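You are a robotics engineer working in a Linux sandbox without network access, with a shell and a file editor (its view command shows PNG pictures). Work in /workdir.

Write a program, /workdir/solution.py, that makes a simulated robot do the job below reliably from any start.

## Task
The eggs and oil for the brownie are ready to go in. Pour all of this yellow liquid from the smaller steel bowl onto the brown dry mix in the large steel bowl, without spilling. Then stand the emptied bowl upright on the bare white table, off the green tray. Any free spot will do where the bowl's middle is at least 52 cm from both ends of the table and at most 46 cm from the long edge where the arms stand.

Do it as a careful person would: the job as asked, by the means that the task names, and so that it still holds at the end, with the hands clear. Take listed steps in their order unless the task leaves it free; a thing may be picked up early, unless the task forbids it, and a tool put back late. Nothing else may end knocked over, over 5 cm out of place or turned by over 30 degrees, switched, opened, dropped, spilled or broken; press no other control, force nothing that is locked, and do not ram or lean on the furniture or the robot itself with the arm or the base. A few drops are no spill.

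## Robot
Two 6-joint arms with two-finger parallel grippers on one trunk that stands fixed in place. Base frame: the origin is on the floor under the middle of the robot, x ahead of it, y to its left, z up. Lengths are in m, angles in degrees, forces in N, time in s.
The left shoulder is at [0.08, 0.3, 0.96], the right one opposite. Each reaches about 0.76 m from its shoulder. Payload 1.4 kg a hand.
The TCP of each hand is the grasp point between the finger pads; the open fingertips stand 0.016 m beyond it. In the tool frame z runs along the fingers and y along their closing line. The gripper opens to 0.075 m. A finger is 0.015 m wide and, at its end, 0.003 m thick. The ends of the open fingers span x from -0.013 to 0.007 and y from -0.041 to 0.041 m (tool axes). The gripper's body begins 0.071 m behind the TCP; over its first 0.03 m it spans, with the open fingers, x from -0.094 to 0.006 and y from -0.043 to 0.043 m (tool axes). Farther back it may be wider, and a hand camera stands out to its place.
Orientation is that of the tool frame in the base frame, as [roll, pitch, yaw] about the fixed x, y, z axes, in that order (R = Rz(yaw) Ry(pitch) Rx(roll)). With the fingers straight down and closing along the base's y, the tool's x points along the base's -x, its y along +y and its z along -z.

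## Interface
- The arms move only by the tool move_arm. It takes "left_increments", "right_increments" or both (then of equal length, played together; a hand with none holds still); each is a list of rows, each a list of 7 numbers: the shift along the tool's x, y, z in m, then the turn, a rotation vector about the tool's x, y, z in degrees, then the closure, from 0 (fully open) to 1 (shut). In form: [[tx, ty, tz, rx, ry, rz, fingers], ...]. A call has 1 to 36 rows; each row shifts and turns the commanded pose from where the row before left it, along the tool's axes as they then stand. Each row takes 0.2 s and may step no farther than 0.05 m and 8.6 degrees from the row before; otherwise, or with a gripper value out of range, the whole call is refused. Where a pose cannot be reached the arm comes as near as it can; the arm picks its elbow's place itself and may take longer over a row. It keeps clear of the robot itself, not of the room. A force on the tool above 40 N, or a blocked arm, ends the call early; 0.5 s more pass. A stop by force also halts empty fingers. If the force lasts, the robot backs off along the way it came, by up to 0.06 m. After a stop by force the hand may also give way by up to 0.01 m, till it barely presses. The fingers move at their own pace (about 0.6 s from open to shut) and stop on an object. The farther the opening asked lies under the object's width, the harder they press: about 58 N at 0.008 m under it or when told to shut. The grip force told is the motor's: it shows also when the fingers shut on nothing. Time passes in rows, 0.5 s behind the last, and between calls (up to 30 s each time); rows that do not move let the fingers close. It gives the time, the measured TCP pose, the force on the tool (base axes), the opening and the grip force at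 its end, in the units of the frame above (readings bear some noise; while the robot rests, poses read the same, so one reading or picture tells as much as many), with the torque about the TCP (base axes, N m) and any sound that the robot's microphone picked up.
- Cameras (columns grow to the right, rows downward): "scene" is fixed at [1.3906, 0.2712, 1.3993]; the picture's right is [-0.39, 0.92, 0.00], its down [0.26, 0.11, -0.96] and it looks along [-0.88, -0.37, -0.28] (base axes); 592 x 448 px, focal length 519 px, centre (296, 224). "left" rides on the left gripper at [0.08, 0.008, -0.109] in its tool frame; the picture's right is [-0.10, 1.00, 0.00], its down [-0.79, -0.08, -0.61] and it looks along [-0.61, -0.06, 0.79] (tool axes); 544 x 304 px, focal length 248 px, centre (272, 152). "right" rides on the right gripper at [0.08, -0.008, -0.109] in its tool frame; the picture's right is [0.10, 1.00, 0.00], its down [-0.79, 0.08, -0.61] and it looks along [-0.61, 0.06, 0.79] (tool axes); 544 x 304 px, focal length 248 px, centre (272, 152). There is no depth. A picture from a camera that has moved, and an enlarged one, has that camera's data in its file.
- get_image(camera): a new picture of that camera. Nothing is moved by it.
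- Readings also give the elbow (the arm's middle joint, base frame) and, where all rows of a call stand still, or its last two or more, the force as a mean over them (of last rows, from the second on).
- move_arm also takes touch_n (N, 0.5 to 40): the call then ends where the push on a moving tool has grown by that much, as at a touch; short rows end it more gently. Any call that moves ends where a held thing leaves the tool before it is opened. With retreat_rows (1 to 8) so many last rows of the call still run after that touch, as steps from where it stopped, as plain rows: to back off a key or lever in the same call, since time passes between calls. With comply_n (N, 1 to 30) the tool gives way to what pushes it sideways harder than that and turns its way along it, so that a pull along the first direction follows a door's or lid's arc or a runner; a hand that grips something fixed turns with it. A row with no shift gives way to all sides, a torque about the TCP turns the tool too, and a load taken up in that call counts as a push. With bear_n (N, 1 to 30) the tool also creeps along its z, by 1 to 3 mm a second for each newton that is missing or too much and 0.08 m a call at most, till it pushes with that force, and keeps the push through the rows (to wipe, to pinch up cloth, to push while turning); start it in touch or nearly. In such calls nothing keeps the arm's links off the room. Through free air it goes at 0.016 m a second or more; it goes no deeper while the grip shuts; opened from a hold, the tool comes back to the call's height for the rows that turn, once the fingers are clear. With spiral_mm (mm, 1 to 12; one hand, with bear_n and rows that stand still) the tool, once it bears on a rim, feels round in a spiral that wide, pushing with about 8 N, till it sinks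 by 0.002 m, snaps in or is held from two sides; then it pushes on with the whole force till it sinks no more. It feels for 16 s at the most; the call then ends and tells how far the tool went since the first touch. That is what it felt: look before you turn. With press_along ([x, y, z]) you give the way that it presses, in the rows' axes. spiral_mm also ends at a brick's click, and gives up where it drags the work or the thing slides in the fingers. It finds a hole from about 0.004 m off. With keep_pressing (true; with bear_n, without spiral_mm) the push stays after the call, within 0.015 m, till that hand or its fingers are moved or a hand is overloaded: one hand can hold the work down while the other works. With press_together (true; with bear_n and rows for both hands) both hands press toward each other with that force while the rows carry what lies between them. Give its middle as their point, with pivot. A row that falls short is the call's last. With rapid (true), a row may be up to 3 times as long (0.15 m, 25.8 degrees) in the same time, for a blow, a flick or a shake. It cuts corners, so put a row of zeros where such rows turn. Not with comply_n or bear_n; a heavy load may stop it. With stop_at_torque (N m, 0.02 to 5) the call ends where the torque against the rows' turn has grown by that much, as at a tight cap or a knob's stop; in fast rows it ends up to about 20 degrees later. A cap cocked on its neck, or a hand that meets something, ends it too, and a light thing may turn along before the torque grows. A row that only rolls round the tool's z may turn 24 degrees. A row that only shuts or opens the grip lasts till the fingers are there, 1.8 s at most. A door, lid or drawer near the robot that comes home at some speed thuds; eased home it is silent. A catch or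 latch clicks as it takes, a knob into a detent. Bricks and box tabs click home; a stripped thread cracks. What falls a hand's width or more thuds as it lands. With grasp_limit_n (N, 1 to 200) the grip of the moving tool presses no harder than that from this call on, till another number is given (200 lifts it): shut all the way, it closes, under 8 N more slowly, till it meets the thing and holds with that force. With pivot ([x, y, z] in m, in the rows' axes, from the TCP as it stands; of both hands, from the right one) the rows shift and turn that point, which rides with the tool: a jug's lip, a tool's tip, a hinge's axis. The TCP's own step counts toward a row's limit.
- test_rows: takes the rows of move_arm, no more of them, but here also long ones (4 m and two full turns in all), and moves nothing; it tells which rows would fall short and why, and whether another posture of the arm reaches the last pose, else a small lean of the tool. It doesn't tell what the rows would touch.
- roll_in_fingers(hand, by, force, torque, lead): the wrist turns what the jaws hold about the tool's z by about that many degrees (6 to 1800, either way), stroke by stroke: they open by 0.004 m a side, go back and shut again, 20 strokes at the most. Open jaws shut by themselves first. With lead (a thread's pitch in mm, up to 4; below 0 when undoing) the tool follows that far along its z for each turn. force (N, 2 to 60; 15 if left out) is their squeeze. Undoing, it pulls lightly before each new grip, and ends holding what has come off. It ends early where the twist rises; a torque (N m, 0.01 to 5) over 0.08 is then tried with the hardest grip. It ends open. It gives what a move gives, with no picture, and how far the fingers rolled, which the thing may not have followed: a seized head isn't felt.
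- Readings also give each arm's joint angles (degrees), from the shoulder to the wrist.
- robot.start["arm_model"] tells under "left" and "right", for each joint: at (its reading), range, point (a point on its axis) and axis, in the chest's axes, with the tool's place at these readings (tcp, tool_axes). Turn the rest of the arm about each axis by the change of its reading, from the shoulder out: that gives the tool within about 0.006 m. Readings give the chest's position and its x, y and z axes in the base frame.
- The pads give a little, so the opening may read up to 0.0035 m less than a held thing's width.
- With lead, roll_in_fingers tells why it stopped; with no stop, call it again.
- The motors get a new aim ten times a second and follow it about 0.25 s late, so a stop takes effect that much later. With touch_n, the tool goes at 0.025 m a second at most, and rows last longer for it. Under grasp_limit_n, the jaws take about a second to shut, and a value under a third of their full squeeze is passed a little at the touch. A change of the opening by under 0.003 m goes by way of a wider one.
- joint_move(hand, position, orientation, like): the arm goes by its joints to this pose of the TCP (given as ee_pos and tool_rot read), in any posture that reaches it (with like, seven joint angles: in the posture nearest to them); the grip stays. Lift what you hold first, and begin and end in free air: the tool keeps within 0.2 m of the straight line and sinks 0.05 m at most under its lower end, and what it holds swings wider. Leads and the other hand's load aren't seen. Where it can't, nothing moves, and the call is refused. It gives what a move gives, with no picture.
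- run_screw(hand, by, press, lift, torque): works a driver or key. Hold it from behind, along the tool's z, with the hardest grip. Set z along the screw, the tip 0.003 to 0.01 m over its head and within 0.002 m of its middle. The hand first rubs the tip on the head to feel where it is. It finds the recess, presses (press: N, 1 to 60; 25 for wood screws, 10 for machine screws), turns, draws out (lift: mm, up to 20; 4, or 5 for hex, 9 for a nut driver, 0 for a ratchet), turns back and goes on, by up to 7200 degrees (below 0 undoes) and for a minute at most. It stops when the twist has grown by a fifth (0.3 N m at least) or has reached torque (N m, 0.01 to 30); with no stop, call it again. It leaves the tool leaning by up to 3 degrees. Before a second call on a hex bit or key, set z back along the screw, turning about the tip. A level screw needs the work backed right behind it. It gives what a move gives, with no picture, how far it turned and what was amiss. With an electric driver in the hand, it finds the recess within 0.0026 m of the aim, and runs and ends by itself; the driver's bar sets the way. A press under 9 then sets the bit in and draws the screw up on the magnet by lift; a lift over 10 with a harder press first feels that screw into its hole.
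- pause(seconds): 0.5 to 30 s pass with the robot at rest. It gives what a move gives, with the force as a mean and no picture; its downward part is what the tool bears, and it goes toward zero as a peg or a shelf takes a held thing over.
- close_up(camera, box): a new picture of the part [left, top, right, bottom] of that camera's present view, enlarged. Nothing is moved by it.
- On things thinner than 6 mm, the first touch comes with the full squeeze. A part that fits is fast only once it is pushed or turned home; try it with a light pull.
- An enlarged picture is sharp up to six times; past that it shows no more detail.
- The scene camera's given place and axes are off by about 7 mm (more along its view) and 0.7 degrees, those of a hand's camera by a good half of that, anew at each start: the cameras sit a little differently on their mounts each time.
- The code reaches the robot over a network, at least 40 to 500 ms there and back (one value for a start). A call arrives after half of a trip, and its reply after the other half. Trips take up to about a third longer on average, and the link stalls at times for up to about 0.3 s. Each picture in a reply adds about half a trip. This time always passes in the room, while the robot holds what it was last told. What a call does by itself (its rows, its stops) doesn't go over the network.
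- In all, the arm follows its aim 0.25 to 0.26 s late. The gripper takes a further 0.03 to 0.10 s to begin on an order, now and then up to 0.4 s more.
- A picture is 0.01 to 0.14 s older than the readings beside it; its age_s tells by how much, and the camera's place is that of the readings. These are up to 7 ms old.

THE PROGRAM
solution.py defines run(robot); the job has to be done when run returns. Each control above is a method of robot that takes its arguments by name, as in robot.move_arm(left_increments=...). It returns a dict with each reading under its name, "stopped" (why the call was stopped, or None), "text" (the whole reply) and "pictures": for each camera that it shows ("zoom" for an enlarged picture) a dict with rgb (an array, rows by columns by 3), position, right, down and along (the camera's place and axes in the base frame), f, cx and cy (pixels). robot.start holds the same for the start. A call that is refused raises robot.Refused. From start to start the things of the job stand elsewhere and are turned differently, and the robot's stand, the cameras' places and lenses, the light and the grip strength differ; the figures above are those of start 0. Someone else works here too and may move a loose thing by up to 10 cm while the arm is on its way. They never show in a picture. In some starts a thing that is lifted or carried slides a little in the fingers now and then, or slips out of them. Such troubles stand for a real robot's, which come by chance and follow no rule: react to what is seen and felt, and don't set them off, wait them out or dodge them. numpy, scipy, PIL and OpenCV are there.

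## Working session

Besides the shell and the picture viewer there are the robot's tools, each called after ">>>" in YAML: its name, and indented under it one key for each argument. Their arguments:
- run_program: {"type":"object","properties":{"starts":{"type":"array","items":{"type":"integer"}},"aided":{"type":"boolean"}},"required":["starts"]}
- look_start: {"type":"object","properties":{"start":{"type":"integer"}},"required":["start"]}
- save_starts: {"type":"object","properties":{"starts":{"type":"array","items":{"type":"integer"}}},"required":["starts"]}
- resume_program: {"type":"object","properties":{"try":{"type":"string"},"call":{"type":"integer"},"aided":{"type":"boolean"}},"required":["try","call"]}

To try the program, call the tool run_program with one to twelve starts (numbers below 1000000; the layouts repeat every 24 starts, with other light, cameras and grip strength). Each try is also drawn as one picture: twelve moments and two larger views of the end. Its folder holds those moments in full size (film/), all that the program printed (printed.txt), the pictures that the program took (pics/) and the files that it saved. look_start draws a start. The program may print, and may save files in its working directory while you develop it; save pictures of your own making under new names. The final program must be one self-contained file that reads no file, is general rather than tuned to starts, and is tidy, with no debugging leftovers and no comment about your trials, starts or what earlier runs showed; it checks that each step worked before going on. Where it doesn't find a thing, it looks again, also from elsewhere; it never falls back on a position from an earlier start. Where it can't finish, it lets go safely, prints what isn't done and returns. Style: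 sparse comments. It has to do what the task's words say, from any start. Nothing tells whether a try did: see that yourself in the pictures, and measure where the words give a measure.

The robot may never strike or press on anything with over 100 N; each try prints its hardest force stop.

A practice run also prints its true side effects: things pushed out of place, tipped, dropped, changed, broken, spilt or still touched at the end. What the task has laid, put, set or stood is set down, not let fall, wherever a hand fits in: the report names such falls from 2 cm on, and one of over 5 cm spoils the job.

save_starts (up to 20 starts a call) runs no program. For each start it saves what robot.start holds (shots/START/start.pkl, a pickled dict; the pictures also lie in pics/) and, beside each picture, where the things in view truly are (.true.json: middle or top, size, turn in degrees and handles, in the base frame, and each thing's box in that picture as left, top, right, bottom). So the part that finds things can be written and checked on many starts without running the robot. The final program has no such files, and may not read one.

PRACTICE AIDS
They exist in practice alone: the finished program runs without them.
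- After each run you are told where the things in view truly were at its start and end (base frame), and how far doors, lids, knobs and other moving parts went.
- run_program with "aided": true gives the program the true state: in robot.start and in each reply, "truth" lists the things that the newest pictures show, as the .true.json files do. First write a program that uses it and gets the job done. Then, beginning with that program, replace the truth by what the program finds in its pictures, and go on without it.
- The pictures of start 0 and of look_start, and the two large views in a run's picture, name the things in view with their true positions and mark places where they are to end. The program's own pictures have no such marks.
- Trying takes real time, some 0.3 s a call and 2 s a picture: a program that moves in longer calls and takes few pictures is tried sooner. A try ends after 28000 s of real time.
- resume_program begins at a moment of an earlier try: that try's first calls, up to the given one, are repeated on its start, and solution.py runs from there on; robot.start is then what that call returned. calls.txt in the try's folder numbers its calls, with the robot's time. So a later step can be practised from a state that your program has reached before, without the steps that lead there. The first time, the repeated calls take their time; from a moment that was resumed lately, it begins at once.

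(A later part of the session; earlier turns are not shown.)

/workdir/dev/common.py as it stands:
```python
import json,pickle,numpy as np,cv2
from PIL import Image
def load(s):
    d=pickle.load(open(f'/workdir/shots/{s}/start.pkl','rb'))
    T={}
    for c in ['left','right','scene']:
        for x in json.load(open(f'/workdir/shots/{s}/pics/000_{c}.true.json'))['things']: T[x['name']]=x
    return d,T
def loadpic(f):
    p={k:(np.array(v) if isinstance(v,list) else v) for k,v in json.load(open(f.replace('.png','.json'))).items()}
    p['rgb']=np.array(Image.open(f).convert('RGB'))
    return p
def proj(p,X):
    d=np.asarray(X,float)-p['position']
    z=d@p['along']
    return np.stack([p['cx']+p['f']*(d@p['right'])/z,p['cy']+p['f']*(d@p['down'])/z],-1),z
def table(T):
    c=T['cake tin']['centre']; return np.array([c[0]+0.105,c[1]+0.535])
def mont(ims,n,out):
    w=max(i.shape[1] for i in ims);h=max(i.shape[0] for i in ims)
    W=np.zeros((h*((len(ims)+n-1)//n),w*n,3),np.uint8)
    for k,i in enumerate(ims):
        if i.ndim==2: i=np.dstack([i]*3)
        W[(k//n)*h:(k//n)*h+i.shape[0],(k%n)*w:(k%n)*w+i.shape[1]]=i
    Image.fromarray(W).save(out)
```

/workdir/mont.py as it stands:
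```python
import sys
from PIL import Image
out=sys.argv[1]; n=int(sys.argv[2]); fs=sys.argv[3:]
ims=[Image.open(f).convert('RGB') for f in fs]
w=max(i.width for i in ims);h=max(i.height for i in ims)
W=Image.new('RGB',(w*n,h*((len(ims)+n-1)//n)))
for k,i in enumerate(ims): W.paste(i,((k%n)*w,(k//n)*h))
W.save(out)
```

```bash
cd /workdir/dev && cat exp1.py && cat exp_lib.py && cat t3.py; ls ../runs
```

```text
def run(robot):
    T=truth(robot.start);S=np.array(T['small mixing bowl']['centre']);L=np.array(T['large mixing bowl']['centre'])
    a=Arm(robot,'right');b=Arm(robot,'left')
    def tb(tag):
        t=truth(a.last).get('small mixing bowl');B=a.meas()@inv(G)
        print('   ',tag,t and (t['centre'],t['yaw'],t['tilt']),'exp',(B@[0,0,-.046,1])[:3],np.degrees(np.arccos(B[2,2])).round(1))
    b.joint(lookpose(b,np.array([L[0]-.17,L[1]+.2,1.27]),[L[0],L[1],1.03]),'left')
    G,z0=grasp(36,48,-1,0.022)
    az=np.degrees(np.arctan2(S[1]+.3,S[0]-.06))
    B=pose(rot(Z,az-130),[S[0],S[1],.996]);print(ik(B@G))
    pre=B@pose(p=-z0*.08)@G
    a.joint(pose(p=[0,0,.06])@pre,'hi');robot.get_image(camera='right')
    a.line(pre,5,'pre');robot.get_image(camera='right');zoom(robot,pre[:3,3],70)
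    a.line(B@G,8,'down');robot.get_image(camera='right');zoom(robot,a.cmd[:3,3],60);tb('')
    a.grip=1;a.play([a.cmd]*6,'close');tb('');robot.get_image(camera='right');zoom(robot,a.cmd[:3,3],60)
    a.line(pose(p=[0,-.01,.03])@a.cmd,6,'lift');tb('')
    a.line(pose(p=[0,0,.12])@a.cmd,10,'lift');tb('');robot.get_image(camera='right');zoom(robot,a.cmd[:3,3],100)
    psi=150
    print(ik(np.array([pourpose(L,psi,-120,th)@G for th in(0,30,60,100)])))
    a.line(pourpose(L,psi,-120,0)@G,20,'over');tb('')
    th0=0
    for th in (40,50,60,70,80,90,100):
        a.play([pourpose(L,psi,-120,t)@G for t in np.linspace(th0,th,11)[1:]],'tilt %d'%th);th0=th;tb('')
        robot.get_image(camera='left');zoom(robot,L+[0,0,.1],110)
    robot.pause(seconds=4);robot.get_image(camera='left');robot.get_image(camera='right')
    a.play([pourpose(L,psi,-120,t)@G for t in np.linspace(th0,0,25)[1:]],'back');tb('')
    B2=pose(rot(Z,-170),[.41,-.36,.992])
    a.line(pose(p=[0,0,.15])@B2@G,25,'carry');tb('')
    a.line(pose(p=[0,0,.02])@B2@G,10,'low');tb('');robot.get_image(camera='right')
    for k in range(5):
        a.line(pose(p=[0,0,-.006])@a.cmd,3,'low');tb('')
    a.grip=.3;a.play([a.cmd]*5,'open');tb('')
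    a.line(B2@pose(p=-z0*.08)@G,8,'out');tb('')
import numpy as np, time, pickle
from scipy.spatial.transform import Rotation as Rot
np.set_printoptions(precision=4,suppress=True,linewidth=200)
def rot(axis,deg):
    a=np.asarray(axis,float); return Rot.from_rotvec(a/np.linalg.norm(a)*np.radians(deg)).as_matrix()
def pose(R=np.eye(3),p=(0,0,0)):
    T=np.eye(4);T[:3,:3]=R;T[:3,3]=p;return T
inv=np.linalg.inv
X,Y,Z=np.eye(3)
R0=np.array([[0,0,1.],[0,1,0],[-1,0,0]])
def ik(T,by=-0.3):
    R=T[...,:3,:3];W=T[...,:3,3]-0.044*R[...,0]-0.1663*R[...,2]-[0.06,by,0.96]
    a=np.arctan2(W[...,1],W[...,0]);c,s=np.cos(a)[...,None],np.sin(a)[...,None]
    N=R@R0.T; M0=c*N[...,0,:]+s*N[...,1,:];M1=-s*N[...,0,:]+c*N[...,1,:];M2=N[...,2,:]
    w=np.arcsin(np.clip(M1[...,0],-1,1));p=np.arctan2(-M2[...,0],M0[...,0]);r=np.arctan2(-M1[...,2],M1[...,1])
    u=np.hypot(W[...,0],W[...,1])-0.02-0.074*np.cos(p);v=W[...,2]+0.074*np.sin(p)
    D=np.hypot(u,v);l1,l2=0.264,np.hypot(.245,.06)
    e=np.arctan2(v,u);A=np.arccos(np.clip((l1*l1+D*D-l2*l2)/(2*l1*D),-1,1));B=np.arccos(np.clip((l2*l2+D*D-l1*l1)/(2*l2*D),-1,1))
    q2=np.pi/2-(e+A);fp=-(e-B)+np.arctan2(.06,.245);q3=fp-q2+np.pi/2;q4=p-fp
    q=np.degrees(np.stack([a,q2,q3,q4,w,r],-1))
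    lo=np.array([-148,-88,2,-88,-88,-118]);hi=np.array([148,118,175,88,88,118])
    m=np.minimum(np.minimum(q-lo,hi-q).min(-1),(l1+l2-D)*500)
    return q,m
def fk(q,by):
    return pose(rot(Z,q[0]),[.06,by,.96])@pose(rot(Y,q[1]),[.02,0,0])@pose(rot(Y,q[2]-90),[0,0,.264])@pose(rot(Y,q[3]),[.245,0,.06])@pose(rot(Z,q[4]),[.074,0,0])@pose(rot(X,q[5]))@pose(R0,[.1663,0,-.044])
def proj(p,P):
    d=np.asarray(P)-p['position']
    return np.array([p['cx']+p['f']*(d@p['right'])/(d@p['along']),p['cy']+p['f']*(d@p['down'])/(d@p['along'])])
def diff(A,B):
    D=inv(A)@B; return np.r_[D[:3,3],Rot.from_matrix(D[:3,:3]).as_rotvec(degrees=True)]
class Arm:
    def __init__(s,robot,side):
        s.r=robot;s.side=side;s.by=.3 if side=='left' else -.3;s.last=robot.start;s.cmd=s.meas();s.grip=0
    def meas(s): return pose(Rot.from_euler('xyz',s.last[s.side+'_tool_rot'],degrees=True).as_matrix(),s.last[s.side+'_ee_pos'])
    def play(s,Ts,tag='',**kw):
        for i in range(0,len(Ts),36):
            rows=[]
            for T in Ts[i:i+36]: rows.append(diff(s.cmd,T).tolist()+[s.grip]);s.cmd=T
            s.last=s.r.move_arm(**{s.side+'_increments':rows},**kw)
            ex=[l for l in s.last['text'].split('\n') if not l.startswith(('left_','right_','chest','clock'))]
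            M=s.meas();L=s.last
            print(tag,'t',L['clock'],'err',((M[:3,3]-s.cmd[:3,3])*1000).round(1),Rot.from_matrix(M[:3,:3]@s.cmd[:3,:3].T).as_rotvec(degrees=True).round(1),'F',L[s.side+'_force'],L[s.side+'_moment'],'w',L[s.side+'_width'],L[s.side+'_finger_force'],L['stopped'],ex,list(L['pictures']))
    def joint(s,T,tag='',v=6):
        a=ik(s.cmd,s.by)[0];b=ik(T,s.by)[0] if T.ndim==2 else T;n=max(2,int(abs(b-a).max()/v*1.5)+1)
        while True:
            Ts=[fk(a+(b-a)*(1-np.cos(np.pi*k/n))/2,s.by) for k in range(n+1)]
            D=np.array([diff(A,B) for A,B in zip(Ts,Ts[1:])])
            if np.linalg.norm(D[:,:3],axis=1).max()<v*.006 and np.linalg.norm(D[:,3:],axis=1).max()<v*1.2: break
            n+=2
        s.play(Ts[1:],tag)
    def line(s,T,n,tag='',**kw):
        A=s.cmd;d=diff(A,T)
        s.play([A@pose(Rot.from_rotvec(d[3:]*u,degrees=True).as_matrix(),d[:3]*u) for u in (1-np.cos(np.pi*np.arange(1,n+1)/n))/2],tag,**kw)
def grasp(lam,tau,flip,depth=0.025):
    l=np.radians(lam);z0=np.array([-np.sin(l),0,-np.cos(l)]);y=flip*np.array([np.cos(l),0,-np.sin(l)])
    z=z0*np.cos(np.radians(tau))+Y*np.sin(np.radians(tau))
    return pose(np.c_[np.cross(y,z),y,z],np.array([0.105,0,-0.002])+depth*z0),z0
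def pourpose(L,psi,delta,th,h=0.04,back=0.03):
    Rz=rot(Z,psi)
    lip=np.array([L[0],L[1],1.019+h+np.interp(th,[0,55],[.08,0])])-back*Rz[:,0]
    return pose(Rz@rot(Y,th),lip)@pose(np.eye(3),[-.1095,0,0])@pose(rot(Z,-delta))
def truth(r): return {x['name']:x for x in r['truth']}
def zoom(robot,P,w):
    c=proj(robot.start['pictures']['scene'],P)
    return robot.close_up(camera='scene',box=[max(0,c[0]-w),max(0,c[1]-w*.757),min(592,c[0]+w),min(448,c[1]+w*.757)])
def lookpose(arm,cam,target):
    sg=1 if arm.side=='left' else -1
    al=np.array([-.61,-.06*sg,.79]);ri=np.array([-.1*sg,1,0]);al/=np.linalg.norm(al);ri-=al*(ri@al);ri/=np.linalg.norm(ri)
    C=pose(np.c_[ri,np.cross(al,ri),al],[.08,.008*sg,-.109])
    a=np.array(target)-cam;a/=np.linalg.norm(a);r=np.cross(a,Z);r/=np.linalg.norm(r)
    Ts=np.array([pose(rot(a,k)@np.c_[r,np.cross(a,r),a],cam)@inv(C) for k in range(0,360,10)])
    q,m=ik(Ts,arm.by);print('look',q[m.argmax()],m.max());return Ts[m.argmax()]
from common import *
import time,glob,os
exec(open('p1_geom.py').read()+open('p2_vision.py').read()+open('p3_table.py').read())
np.set_printoptions(precision=3,suppress=True,linewidth=200)
ims=[]
cache=pickle.load(open('c3.pkl','rb')) if os.path.exists('c3.pkl') else {}
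for f in sorted(glob.glob('../runs/006*/log.pkl')):
    log=pickle.load(open(f,'rb'));T={x['name']:x for x in log[0]['start']['truth']};t=table(T)
    B=[(b,standing(b,T[n+' mixing bowl']['centre'])) for b,n in((SMALL,'small'),(LARGE,'large'))];L=B[1][1]
    print(f)
    for k,e in enumerate(log):
        if e['kind']!='pic':continue
        v=View(e['pic'])
        if (f,k) not in cache:
            if e['cam']=='zoom':
                H=HAND_DOUBT;HAND_DOUBT=SCENE_DOUBT;sc=aim(v,B);HAND_DOUBT=H
            else: sc=aim(v,B)
            adjust([(v,v.nominal,HAND_DOUBT*2)],[(b,P,NO_DOUBT) for b,P in B]);cache[f,k]=v.pose
        if e['cam']=='zoom': v=View(log[0]['start']['pictures']['scene'])
        v.pose=cache[f,k];t0=time.time()
        sh=Sheet(v,L)
        a=find_border(sh,np.array([0,0,.9]),X,np.arange(.2,L[0,3]-.06,.002),np.arange(-.7,.7,.01),np.arange(-4,4.1,.5))
        o=[e['cam'][0],'edge %.2f'%a[0]]
        if a[0]: o+=[round((a[1][0]-t[0]+.26)*1000),round(bearing(a[2]),1)]
        for sg in(-1,1):
            b=find_border(sh,np.array([t[0]+.14,0,.9]),-sg*Y,np.arange(-1.2,-.6,.004),np.arange(-.38,.38,.01),[0])
            o+=['| end %.2f'%b[0]]
            if b[0]: o+=[round((b[1][1]-t[1]-sg*.9)*1000)]
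        print('  ',*o,round(time.time()-t0,1))
        im=np.nan_to_num(v.sample(v.rgb,v.project(GRID)));im[sh.bare]*=[.7,.9,1];im[sh.green]=[0,200,0]
        ims.append(cv2.resize(im.astype('u1')[:,30:-30],None,fx=.75,fy=.75,interpolation=cv2.INTER_AREA))
pickle.dump(cache,open('c3.pkl','wb'))
mont(ims,4,'/tmp/a.png')
003_start16
004_start0
005_start22
005_start3
006_start10
006_start22
006_start3
006_start33
006_start5
006_start7
```

View /workdir/start0/pics/000_scene.png

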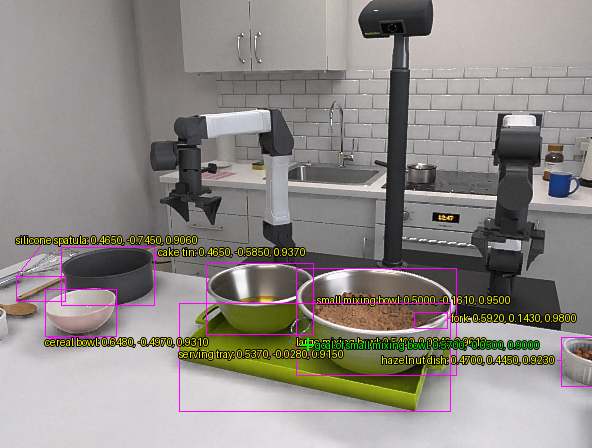

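```bash
cd /workdir/dev && ls ../runs/006_start10 ../runs/006_start10/pics ../runs/004_start0/pics && python3 ../mont.py /tmp/m.png 3 $(for s in 10 22 5 7; do ls ../runs/006_start$s/pics/*right.png ../runs/006_start$s/pics/*left.png | grep -v 000_; done) && cat spots.py && cat ../runs/004_start0/printed.txt | cut -c1-220
```

```text
../runs/004_start0/pics:
000_left.json
000_left.png
000_right.json
000_right.png
000_scene.json
000_scene.png
004_right.json
004_right.png
007_right.json
007_right.png
008_zoom.json
008_zoom.png
010_right.json
010_right.png
011_zoom.json
011_zoom.png
014_right.json
014_right.png
015_zoom.json
015_zoom.png
019_right.json
019_right.png
020_zoom.json
020_zoom.png
024_left.json
024_left.png
025_zoom.json
025_zoom.png
027_left.json
027_left.png
028_zoom.json
028_zoom.png
031_left.json
031_left.png
032_zoom.json
032_zoom.png
034_left.json
034_left.png
035_zoom.json
035_zoom.png
038_left.json
038_left.png
039_zoom.json
039_zoom.png
041_left.json
041_left.png
042_zoom.json
042_zoom.png
045_left.json
045_left.png
046_zoom.json
046_zoom.png
049_left.json
049_left.png
050_right.json
050_right.png
056_right.json
056_right.png

../runs/006_start10:
calls.txt
film
film.png
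log.pkl
pics
printed.txt
solution.py

../runs/006_start10/pics:
000_left.json
000_left.png
000_right.json
000_right.png
000_scene.json
000_scene.png
001_zoom.json
001_zoom.png
006_right.json
006_right.png
009_right.json
009_right.png
012_left.json
012_left.png
from common import *
def rect(X,Y,c,hx,hy): return np.hypot(np.maximum(abs(X-c[0])-hx,0),np.maximum(abs(Y-c[1])-hy,0))
from scipy import ndimage as ni
for s in range(24):
    d,T=load(s);t=table(T);S=np.array(T['small mixing bowl']['centre'][:2])-t;L=S+[.04,.245];Tr=S+[.037,.133]
    X,Y=np.meshgrid(np.arange(-.22,.22,.005),np.arange(-.4,.4,.005))
    c=np.minimum.reduce([rect(X,Y,Tr,.145,.222)-.078,rect(X,Y,Tr,.05,.2485)-.078,np.hypot(X-L[0],Y-L[1])-.25,
      np.hypot(X+.105,Y+.535)-.105-.097,np.hypot(X-.078,Y+.447)-.0675-.09,np.hypot(X+.1,Y-.495)-.045-.085,rect(X,Y,(.115,.575),.11,.085)-.07,
      .38-abs(Y),.2-X,X+.2])
    m=(c==ni.maximum_filter(c,25))&(c>0.01)
    lab,n=ni.label(ni.binary_dilation(m,iterations=3));o=[]
    for i in range(1,n+1):
        k=np.argwhere((lab==i)&m); dd=[np.hypot(X[a,b]+t[0]-.06,Y[a,b]+t[1]+.3) for a,b in k]; a,b=k[np.argmin(dd)]
        o.append('(%.2f,%.2f c%d r%.2f)'%(X[a,b]+t[0],Y[a,b]+t[1],c[a,b]*1000,min(dd)))
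    print(s,Tr.round(2),*o)
look [-29.0711  -7.9759  89.1023  50.4495  22.6869  88.709 ] 29.290950370052514
left t 6.1 err [-0.2  0.1 -5.3] [-0.1  1.3  0.3] F [0.6, -0.3, -1.0] [-0.02, 0.06, -0.02] w 0.075 0.0 None ["left joints allow a turn about the tool's z of: [20.0, -210.0]"] []
(array([  2.3462,  -7.0519, 131.528 ,  -1.6637,   2.5854,  42.6868]), np.float64(43.47200859253135))
hi t 10.7 err [-0.2 -1.6 -0.5] [-0.5  0.6 -0.2] F [3.0, -2.2, 2.3] [0.0, 0.04, 0.06] w 0.075 0.0 None ["right joints allow a turn about the tool's z of: [80.0, -160.0]"] []
pre t 12.9 err [ 0.5 -1.4 -1.7] [-0.4  0.5 -0. ] F [2.6, -1.3, 2.5] [0.0, 0.05, 0.02] w 0.075 0.1 None ["right joints allow a turn about the tool's z of: [80.0, -160.0]"] []
down t 16.0 err [-1.1 -0.4  3.9] [-0.3 -0.2  0.1] F [0.0, -1.4, 2.9] [0.0, 0.03, 0.07] w 0.075 0.1 None ["right joints allow a turn about the tool's z of: [70.0, -160.0]"] []
     ([0.5, -0.161, 0.95], 90.0, 0) exp [ 0.4988 -0.1615  0.9536] 0.3
close t 19.2 err [-0.  -0.8  3.3] [ 0.8 -0.3 -0.9] F [0.6, 0.6, 1.2] [0.1, 0.21, -0.1] w 0.0103 57.9 None ["right joints allow a turn about the tool's z of: [70.0, -160.0]"] []
     ([0.497, -0.157, 0.951], 93.0, 2) exp [ 0.5014 -0.162   0.9547] 0.9
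lift t 21.9 err [ -6.3   2.8 -17.5] [ 0.1  2.9 -0.2] F [0.4, 2.0, -4.5] [0.01, -0.13, -0.15] w 0.0101 57.9 None ["right joints allow a turn about the tool's z of: [70.0, -160.0]"] []
     ([0.488, -0.164, 0.953], 94.0, 4) exp [ 0.4926 -0.1683  0.9609] 2.9
lift t 24.7 err [-18.2  -8.2 -44.2] [-3.5  9.5 -0.2] F [-5.6, 0.1, -11.7] [-0.44, 0.13, 0.05] w 0.0101 57.4 None ["right joints allow a turn about the tool's z of: [70.0, -160.0]"] []
     ([0.473, -0.183, 1.027], 93.0, 14) exp [ 0.4768 -0.1813  1.0452] 10.1
(array([[ 15.1891,  54.4763,  13.7608,  55.187 ,  10.6528,  37.3969],
       [ 20.5868,  34.8103,  50.7758,  18.639 ,  -3.2088,  19.2617],
       [ 28.5134,  20.2095,  85.4822, -22.5412, -12.6136,  -4.7592],
       [ 39.6316,  17.9406, 107.8416, -68.6652, -10.3199, -42.9019]]), array([-14.186 ,  13.3423,  48.8999,  19.3348]))
over t 29.5 err [-23.4 -68.8 -51.3] [-8.6  6.7 -9.1] F [3.0, -4.1, -1.9] [-0.51, 0.2, -0.14] w 0.01 58.3 None ['right hand out of reach, approached as far as the arm can: row 16 (row 16: the arm is stretched; short by 0.
     ([0.658, -0.064, 1.047], 105.0, 14) exp [ 0.6478 -0.0604  1.0276] 10.9
tilt 40 t 32.3 err [-20.8 -42.2 -24.5] [-3.4  3.5 -6.5] F [9.9, 0.6, 2.3] [-0.23, 0.38, 0.01] w 0.01 57.8 None ["right joints allow a turn about the tool's z of: [100.0, -130.0]"] []
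     ([0.659, -0.046, 1.077], 98.0, 46) exp [ 0.6488 -0.0361  1.0854] 39.2
tilt 50 t 35.8 err [-22.2 -35.9 -20.9] [-3.1  3.3 -5.5] F [3.9, -0.3, 0.4] [-0.21, 0.28, -0.02] w 0.0099 58.4 None ["right joints allow a turn about the tool's z of: [110.0, -120.0]"] []
     ([0.65, -0.036, 1.091], 92.0, 55) exp [ 0.6388 -0.0259  1.0939] 49.1
tilt 60 t 39.4 err [-21.1 -25.6 -24.8] [-2.7  3.9 -4.1] F [5.3, 2.1, -0.7] [-0.13, 0.2, -0.01] w 0.0097 58.1 None ["right joints allow a turn about the tool's z of: [120.0, -110.0]"] []
     ([0.64, -0.019, 1.101], 86.0, 64) exp [ 0.6277 -0.0094  1.1002] 58.2
tilt 70 t 43.0 err [-19.6 -19.5 -34.7] [-3.3  5.7 -3.6] F [5.1, 1.0, -0.6] [-0.17, 0.21, 0.04] w 0.0097 57.9 None ["right joints allow a turn about the tool's z of: [130.0, -100.0]"] []
     ([0.627, -0.007, 1.107], 77.0, 73) exp [0.6146 0.0029 1.1033] 67.1
tilt 80 t 46.5 err [-15.9 -16.5 -38.4] [-4.   6.  -3.9] F [5.3, 2.1, -0.7] [-0.16, 0.3, 0.03] w 0.0097 57.9 None ["right joints allow a turn about the tool's z of: [140.0, -90.0]"] []
     ([0.616, 0.002, 1.119], 62.0, 83) exp [0.6039 0.0128 1.1108] 77.1
tilt 90 t 50.0 err [-15.8 -14.1 -26.6] [-3.2  4.8 -4.1] F [1.0, 1.2, 0.3] [-0.06, 0.29, 0.03] w 0.0097 58.6 None ["right joints allow a turn about the tool's z of: [140.0, -80.0]"] []
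     ([0.601, 0.013, 1.147], 45.0, 94) exp [0.5896 0.0246 1.1337] 87.7
tilt 100 t 53.6 err [-13.6 -14.2 -22.2] [-2.5  4.6 -4.2] F [0.9, -1.1, -1.2] [-0.06, 0.33, -0.05] w 0.0097 58.4 None ["right joints allow a turn about the tool's z of: [150.0, -70.0]"] []
     ([0.582, 0.018, 1.155], 33.0, 100) exp [0.5752 0.0346 1.145 ] 97.4
back t 65.5 err [-34.2 -28.  -26.2] [-2.9  4.5 -3.6] F [-2.1, 0.5, -2.8] [-0.29, 0.02, -0.01] w 0.0097 58.1 None ["right joints allow a turn about the tool's z of: [80.0, 0.0]"] []
     ([0.625, -0.01, 1.072], 114.0, 9) exp [ 0.6301 -0.0153  1.062 ] 5.4
carry t 71.2 err [-51.9  -1.1 -10.5] [-0.2  4.7 -1.8] F [0.4, 1.2, -0.9] [-0.06, 0.16, 0.06] w 0.0097 57.6 None ["right joints allow a turn about the tool's z of: [30.0, -230.0]"] []
     ([0.351, -0.355, 1.064], 36.0, 9) exp [ 0.3561 -0.364   1.0781] 4.7
low t 74.0 err [-46.7  -2.2   3.8] [ 0.2  0.6 -3.1] F [1.0, 0.9, 2.6] [-0.01, 0.05, 0.09] w 0.0097 58.3 None ["right joints allow a turn about the tool's z of: [30.0, -230.0]"] []
     ([0.361, -0.359, 0.951], 33.0, 7) exp [ 0.3637 -0.3671  0.9689] 0.6
low t 75.8 err [-45.5  -1.4   6. ] [ 0.4 -0.3 -3.4] F [0.8, -0.2, 2.5] [0.05, 0.05, 0.12] w 0.0097 58.1 None ["right joints allow a turn about the tool's z of: [30.0, -230.0]"] []
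     ([0.363, -0.36, 0.95], 33.0, 6) exp [ 0.3654 -0.3666  0.9666] 0.5
low t 77.1 err [-42.6  -1.4   9.1] [ 0.4 -1.2 -3.6] F [0.4, 0.5, 3.5] [-0.02, -0.01, 0.06] w 0.0097 58.6 None ["right joints allow a turn about the tool's z of: [30.0, -230.0]"] []
     ([0.366, -0.36, 0.95], 33.0, 5) exp [ 0.3687 -0.367   0.9651] 1.3
low t 78.5 err [-41.1  -1.5  12.3] [ 0.4 -2.3 -3.8] F [1.8, 1.0, 4.5] [0.0, -0.11, 0.16] w 0.0097 58.5 None ["right joints allow a turn about the tool's z of: [30.0, -230.0]"] []
     ([0.369, -0.36, 0.949], 32.0, 4) exp [ 0.3707 -0.3674  0.9641] 2.3
low t 79.9 err [-39.1  -2.9  14.9] [ 0.4 -3.4 -4.1] F [-0.3, 2.1, 4.3] [-0.06, -0.19, 0.07] w 0.0097 58.3 None ["right joints allow a turn about the tool's z of: [30.0, -230.0]"] []
     ([0.372, -0.361, 0.948], 32.0, 3) exp [ 0.3732 -0.3693  0.9624] 3.4
low t 81.2 err [-36.   -2.7  18.4] [ 0.4 -4.4 -4.1] F [-0.1, 0.6, 4.0] [-0.05, -0.19, 0.13] w 0.0097 57.8 None ["right joints allow a turn about the tool's z of: [30.0, -230.0]"] []
     ([0.376, -0.362, 0.947], 32.0, 2) exp [ 0.3766 -0.3692  0.9616] 4.4
open t 83.2 err [-44.3  -1.9   3.8] [ 0.1 -0.4 -3.8] F [0.4, -1.0, 0.4] [0.03, -0.07, 0.0] w 0.0524 0.1 None ["right joints allow a turn about the tool's z of: [30.0, -230.0]"] []
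     ([0.375, -0.361, 0.946], 32.0, 0) exp [ 0.3667 -0.3678  0.9404] 0.4
out t 85.6 err [-47.1  -0.3   1.1] [-0.2  0.5 -3.8] F [1.2, 1.5, -2.5] [-0.02, -0.12, -0.04] w 0.0524 0.0 None ["right joints allow a turn about the tool's z of: [30.0, -250.0]"] []
     ([0.375, -0.361, 0.946], 32.0, 0) exp [ 0.3172 -0.3747  1.011 ] 0.5
```

View /tmp/m.png

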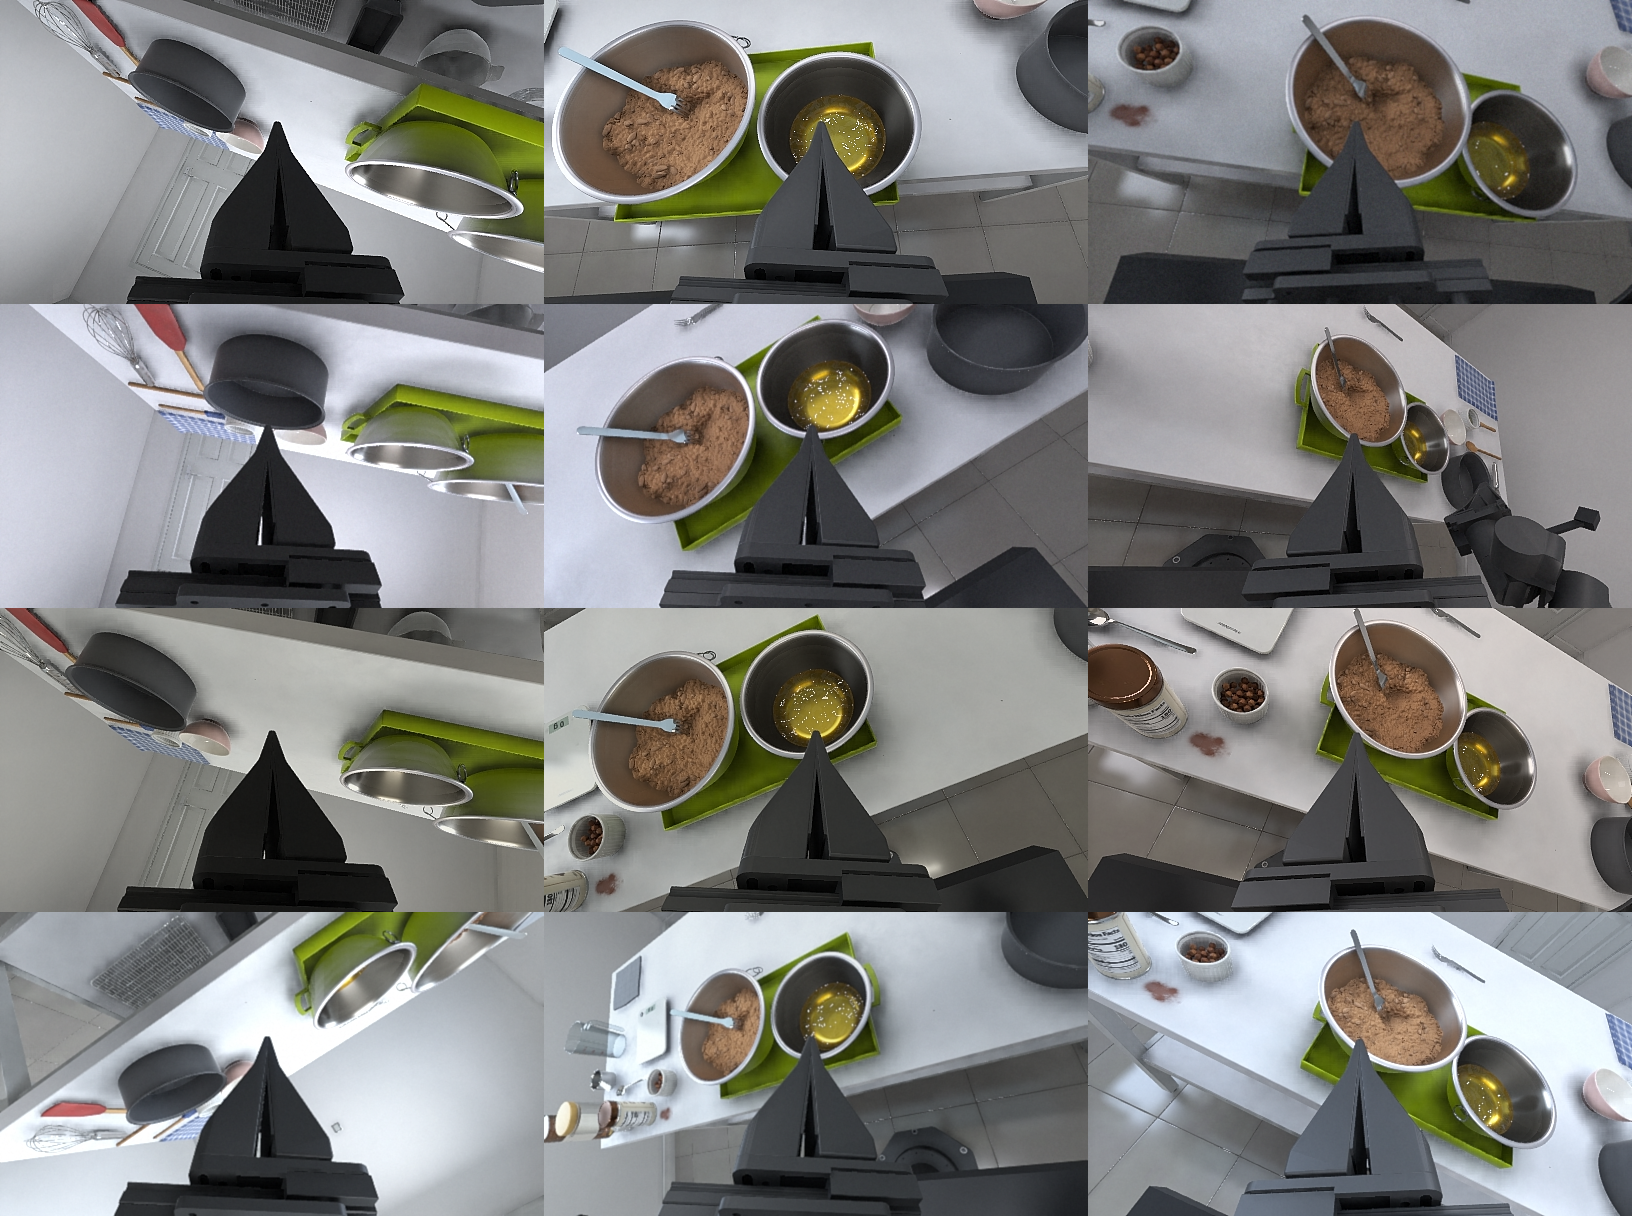

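```bash
cd /workdir/runs/004_start0/pics && python3 /workdir/mont.py /tmp/m.png 3 004_right.png 007_right.png 010_right.png 014_right.png 019_right.png 050_right.png 031_left.png 038_left.png 049_left.png
```

```text
(no output)
```

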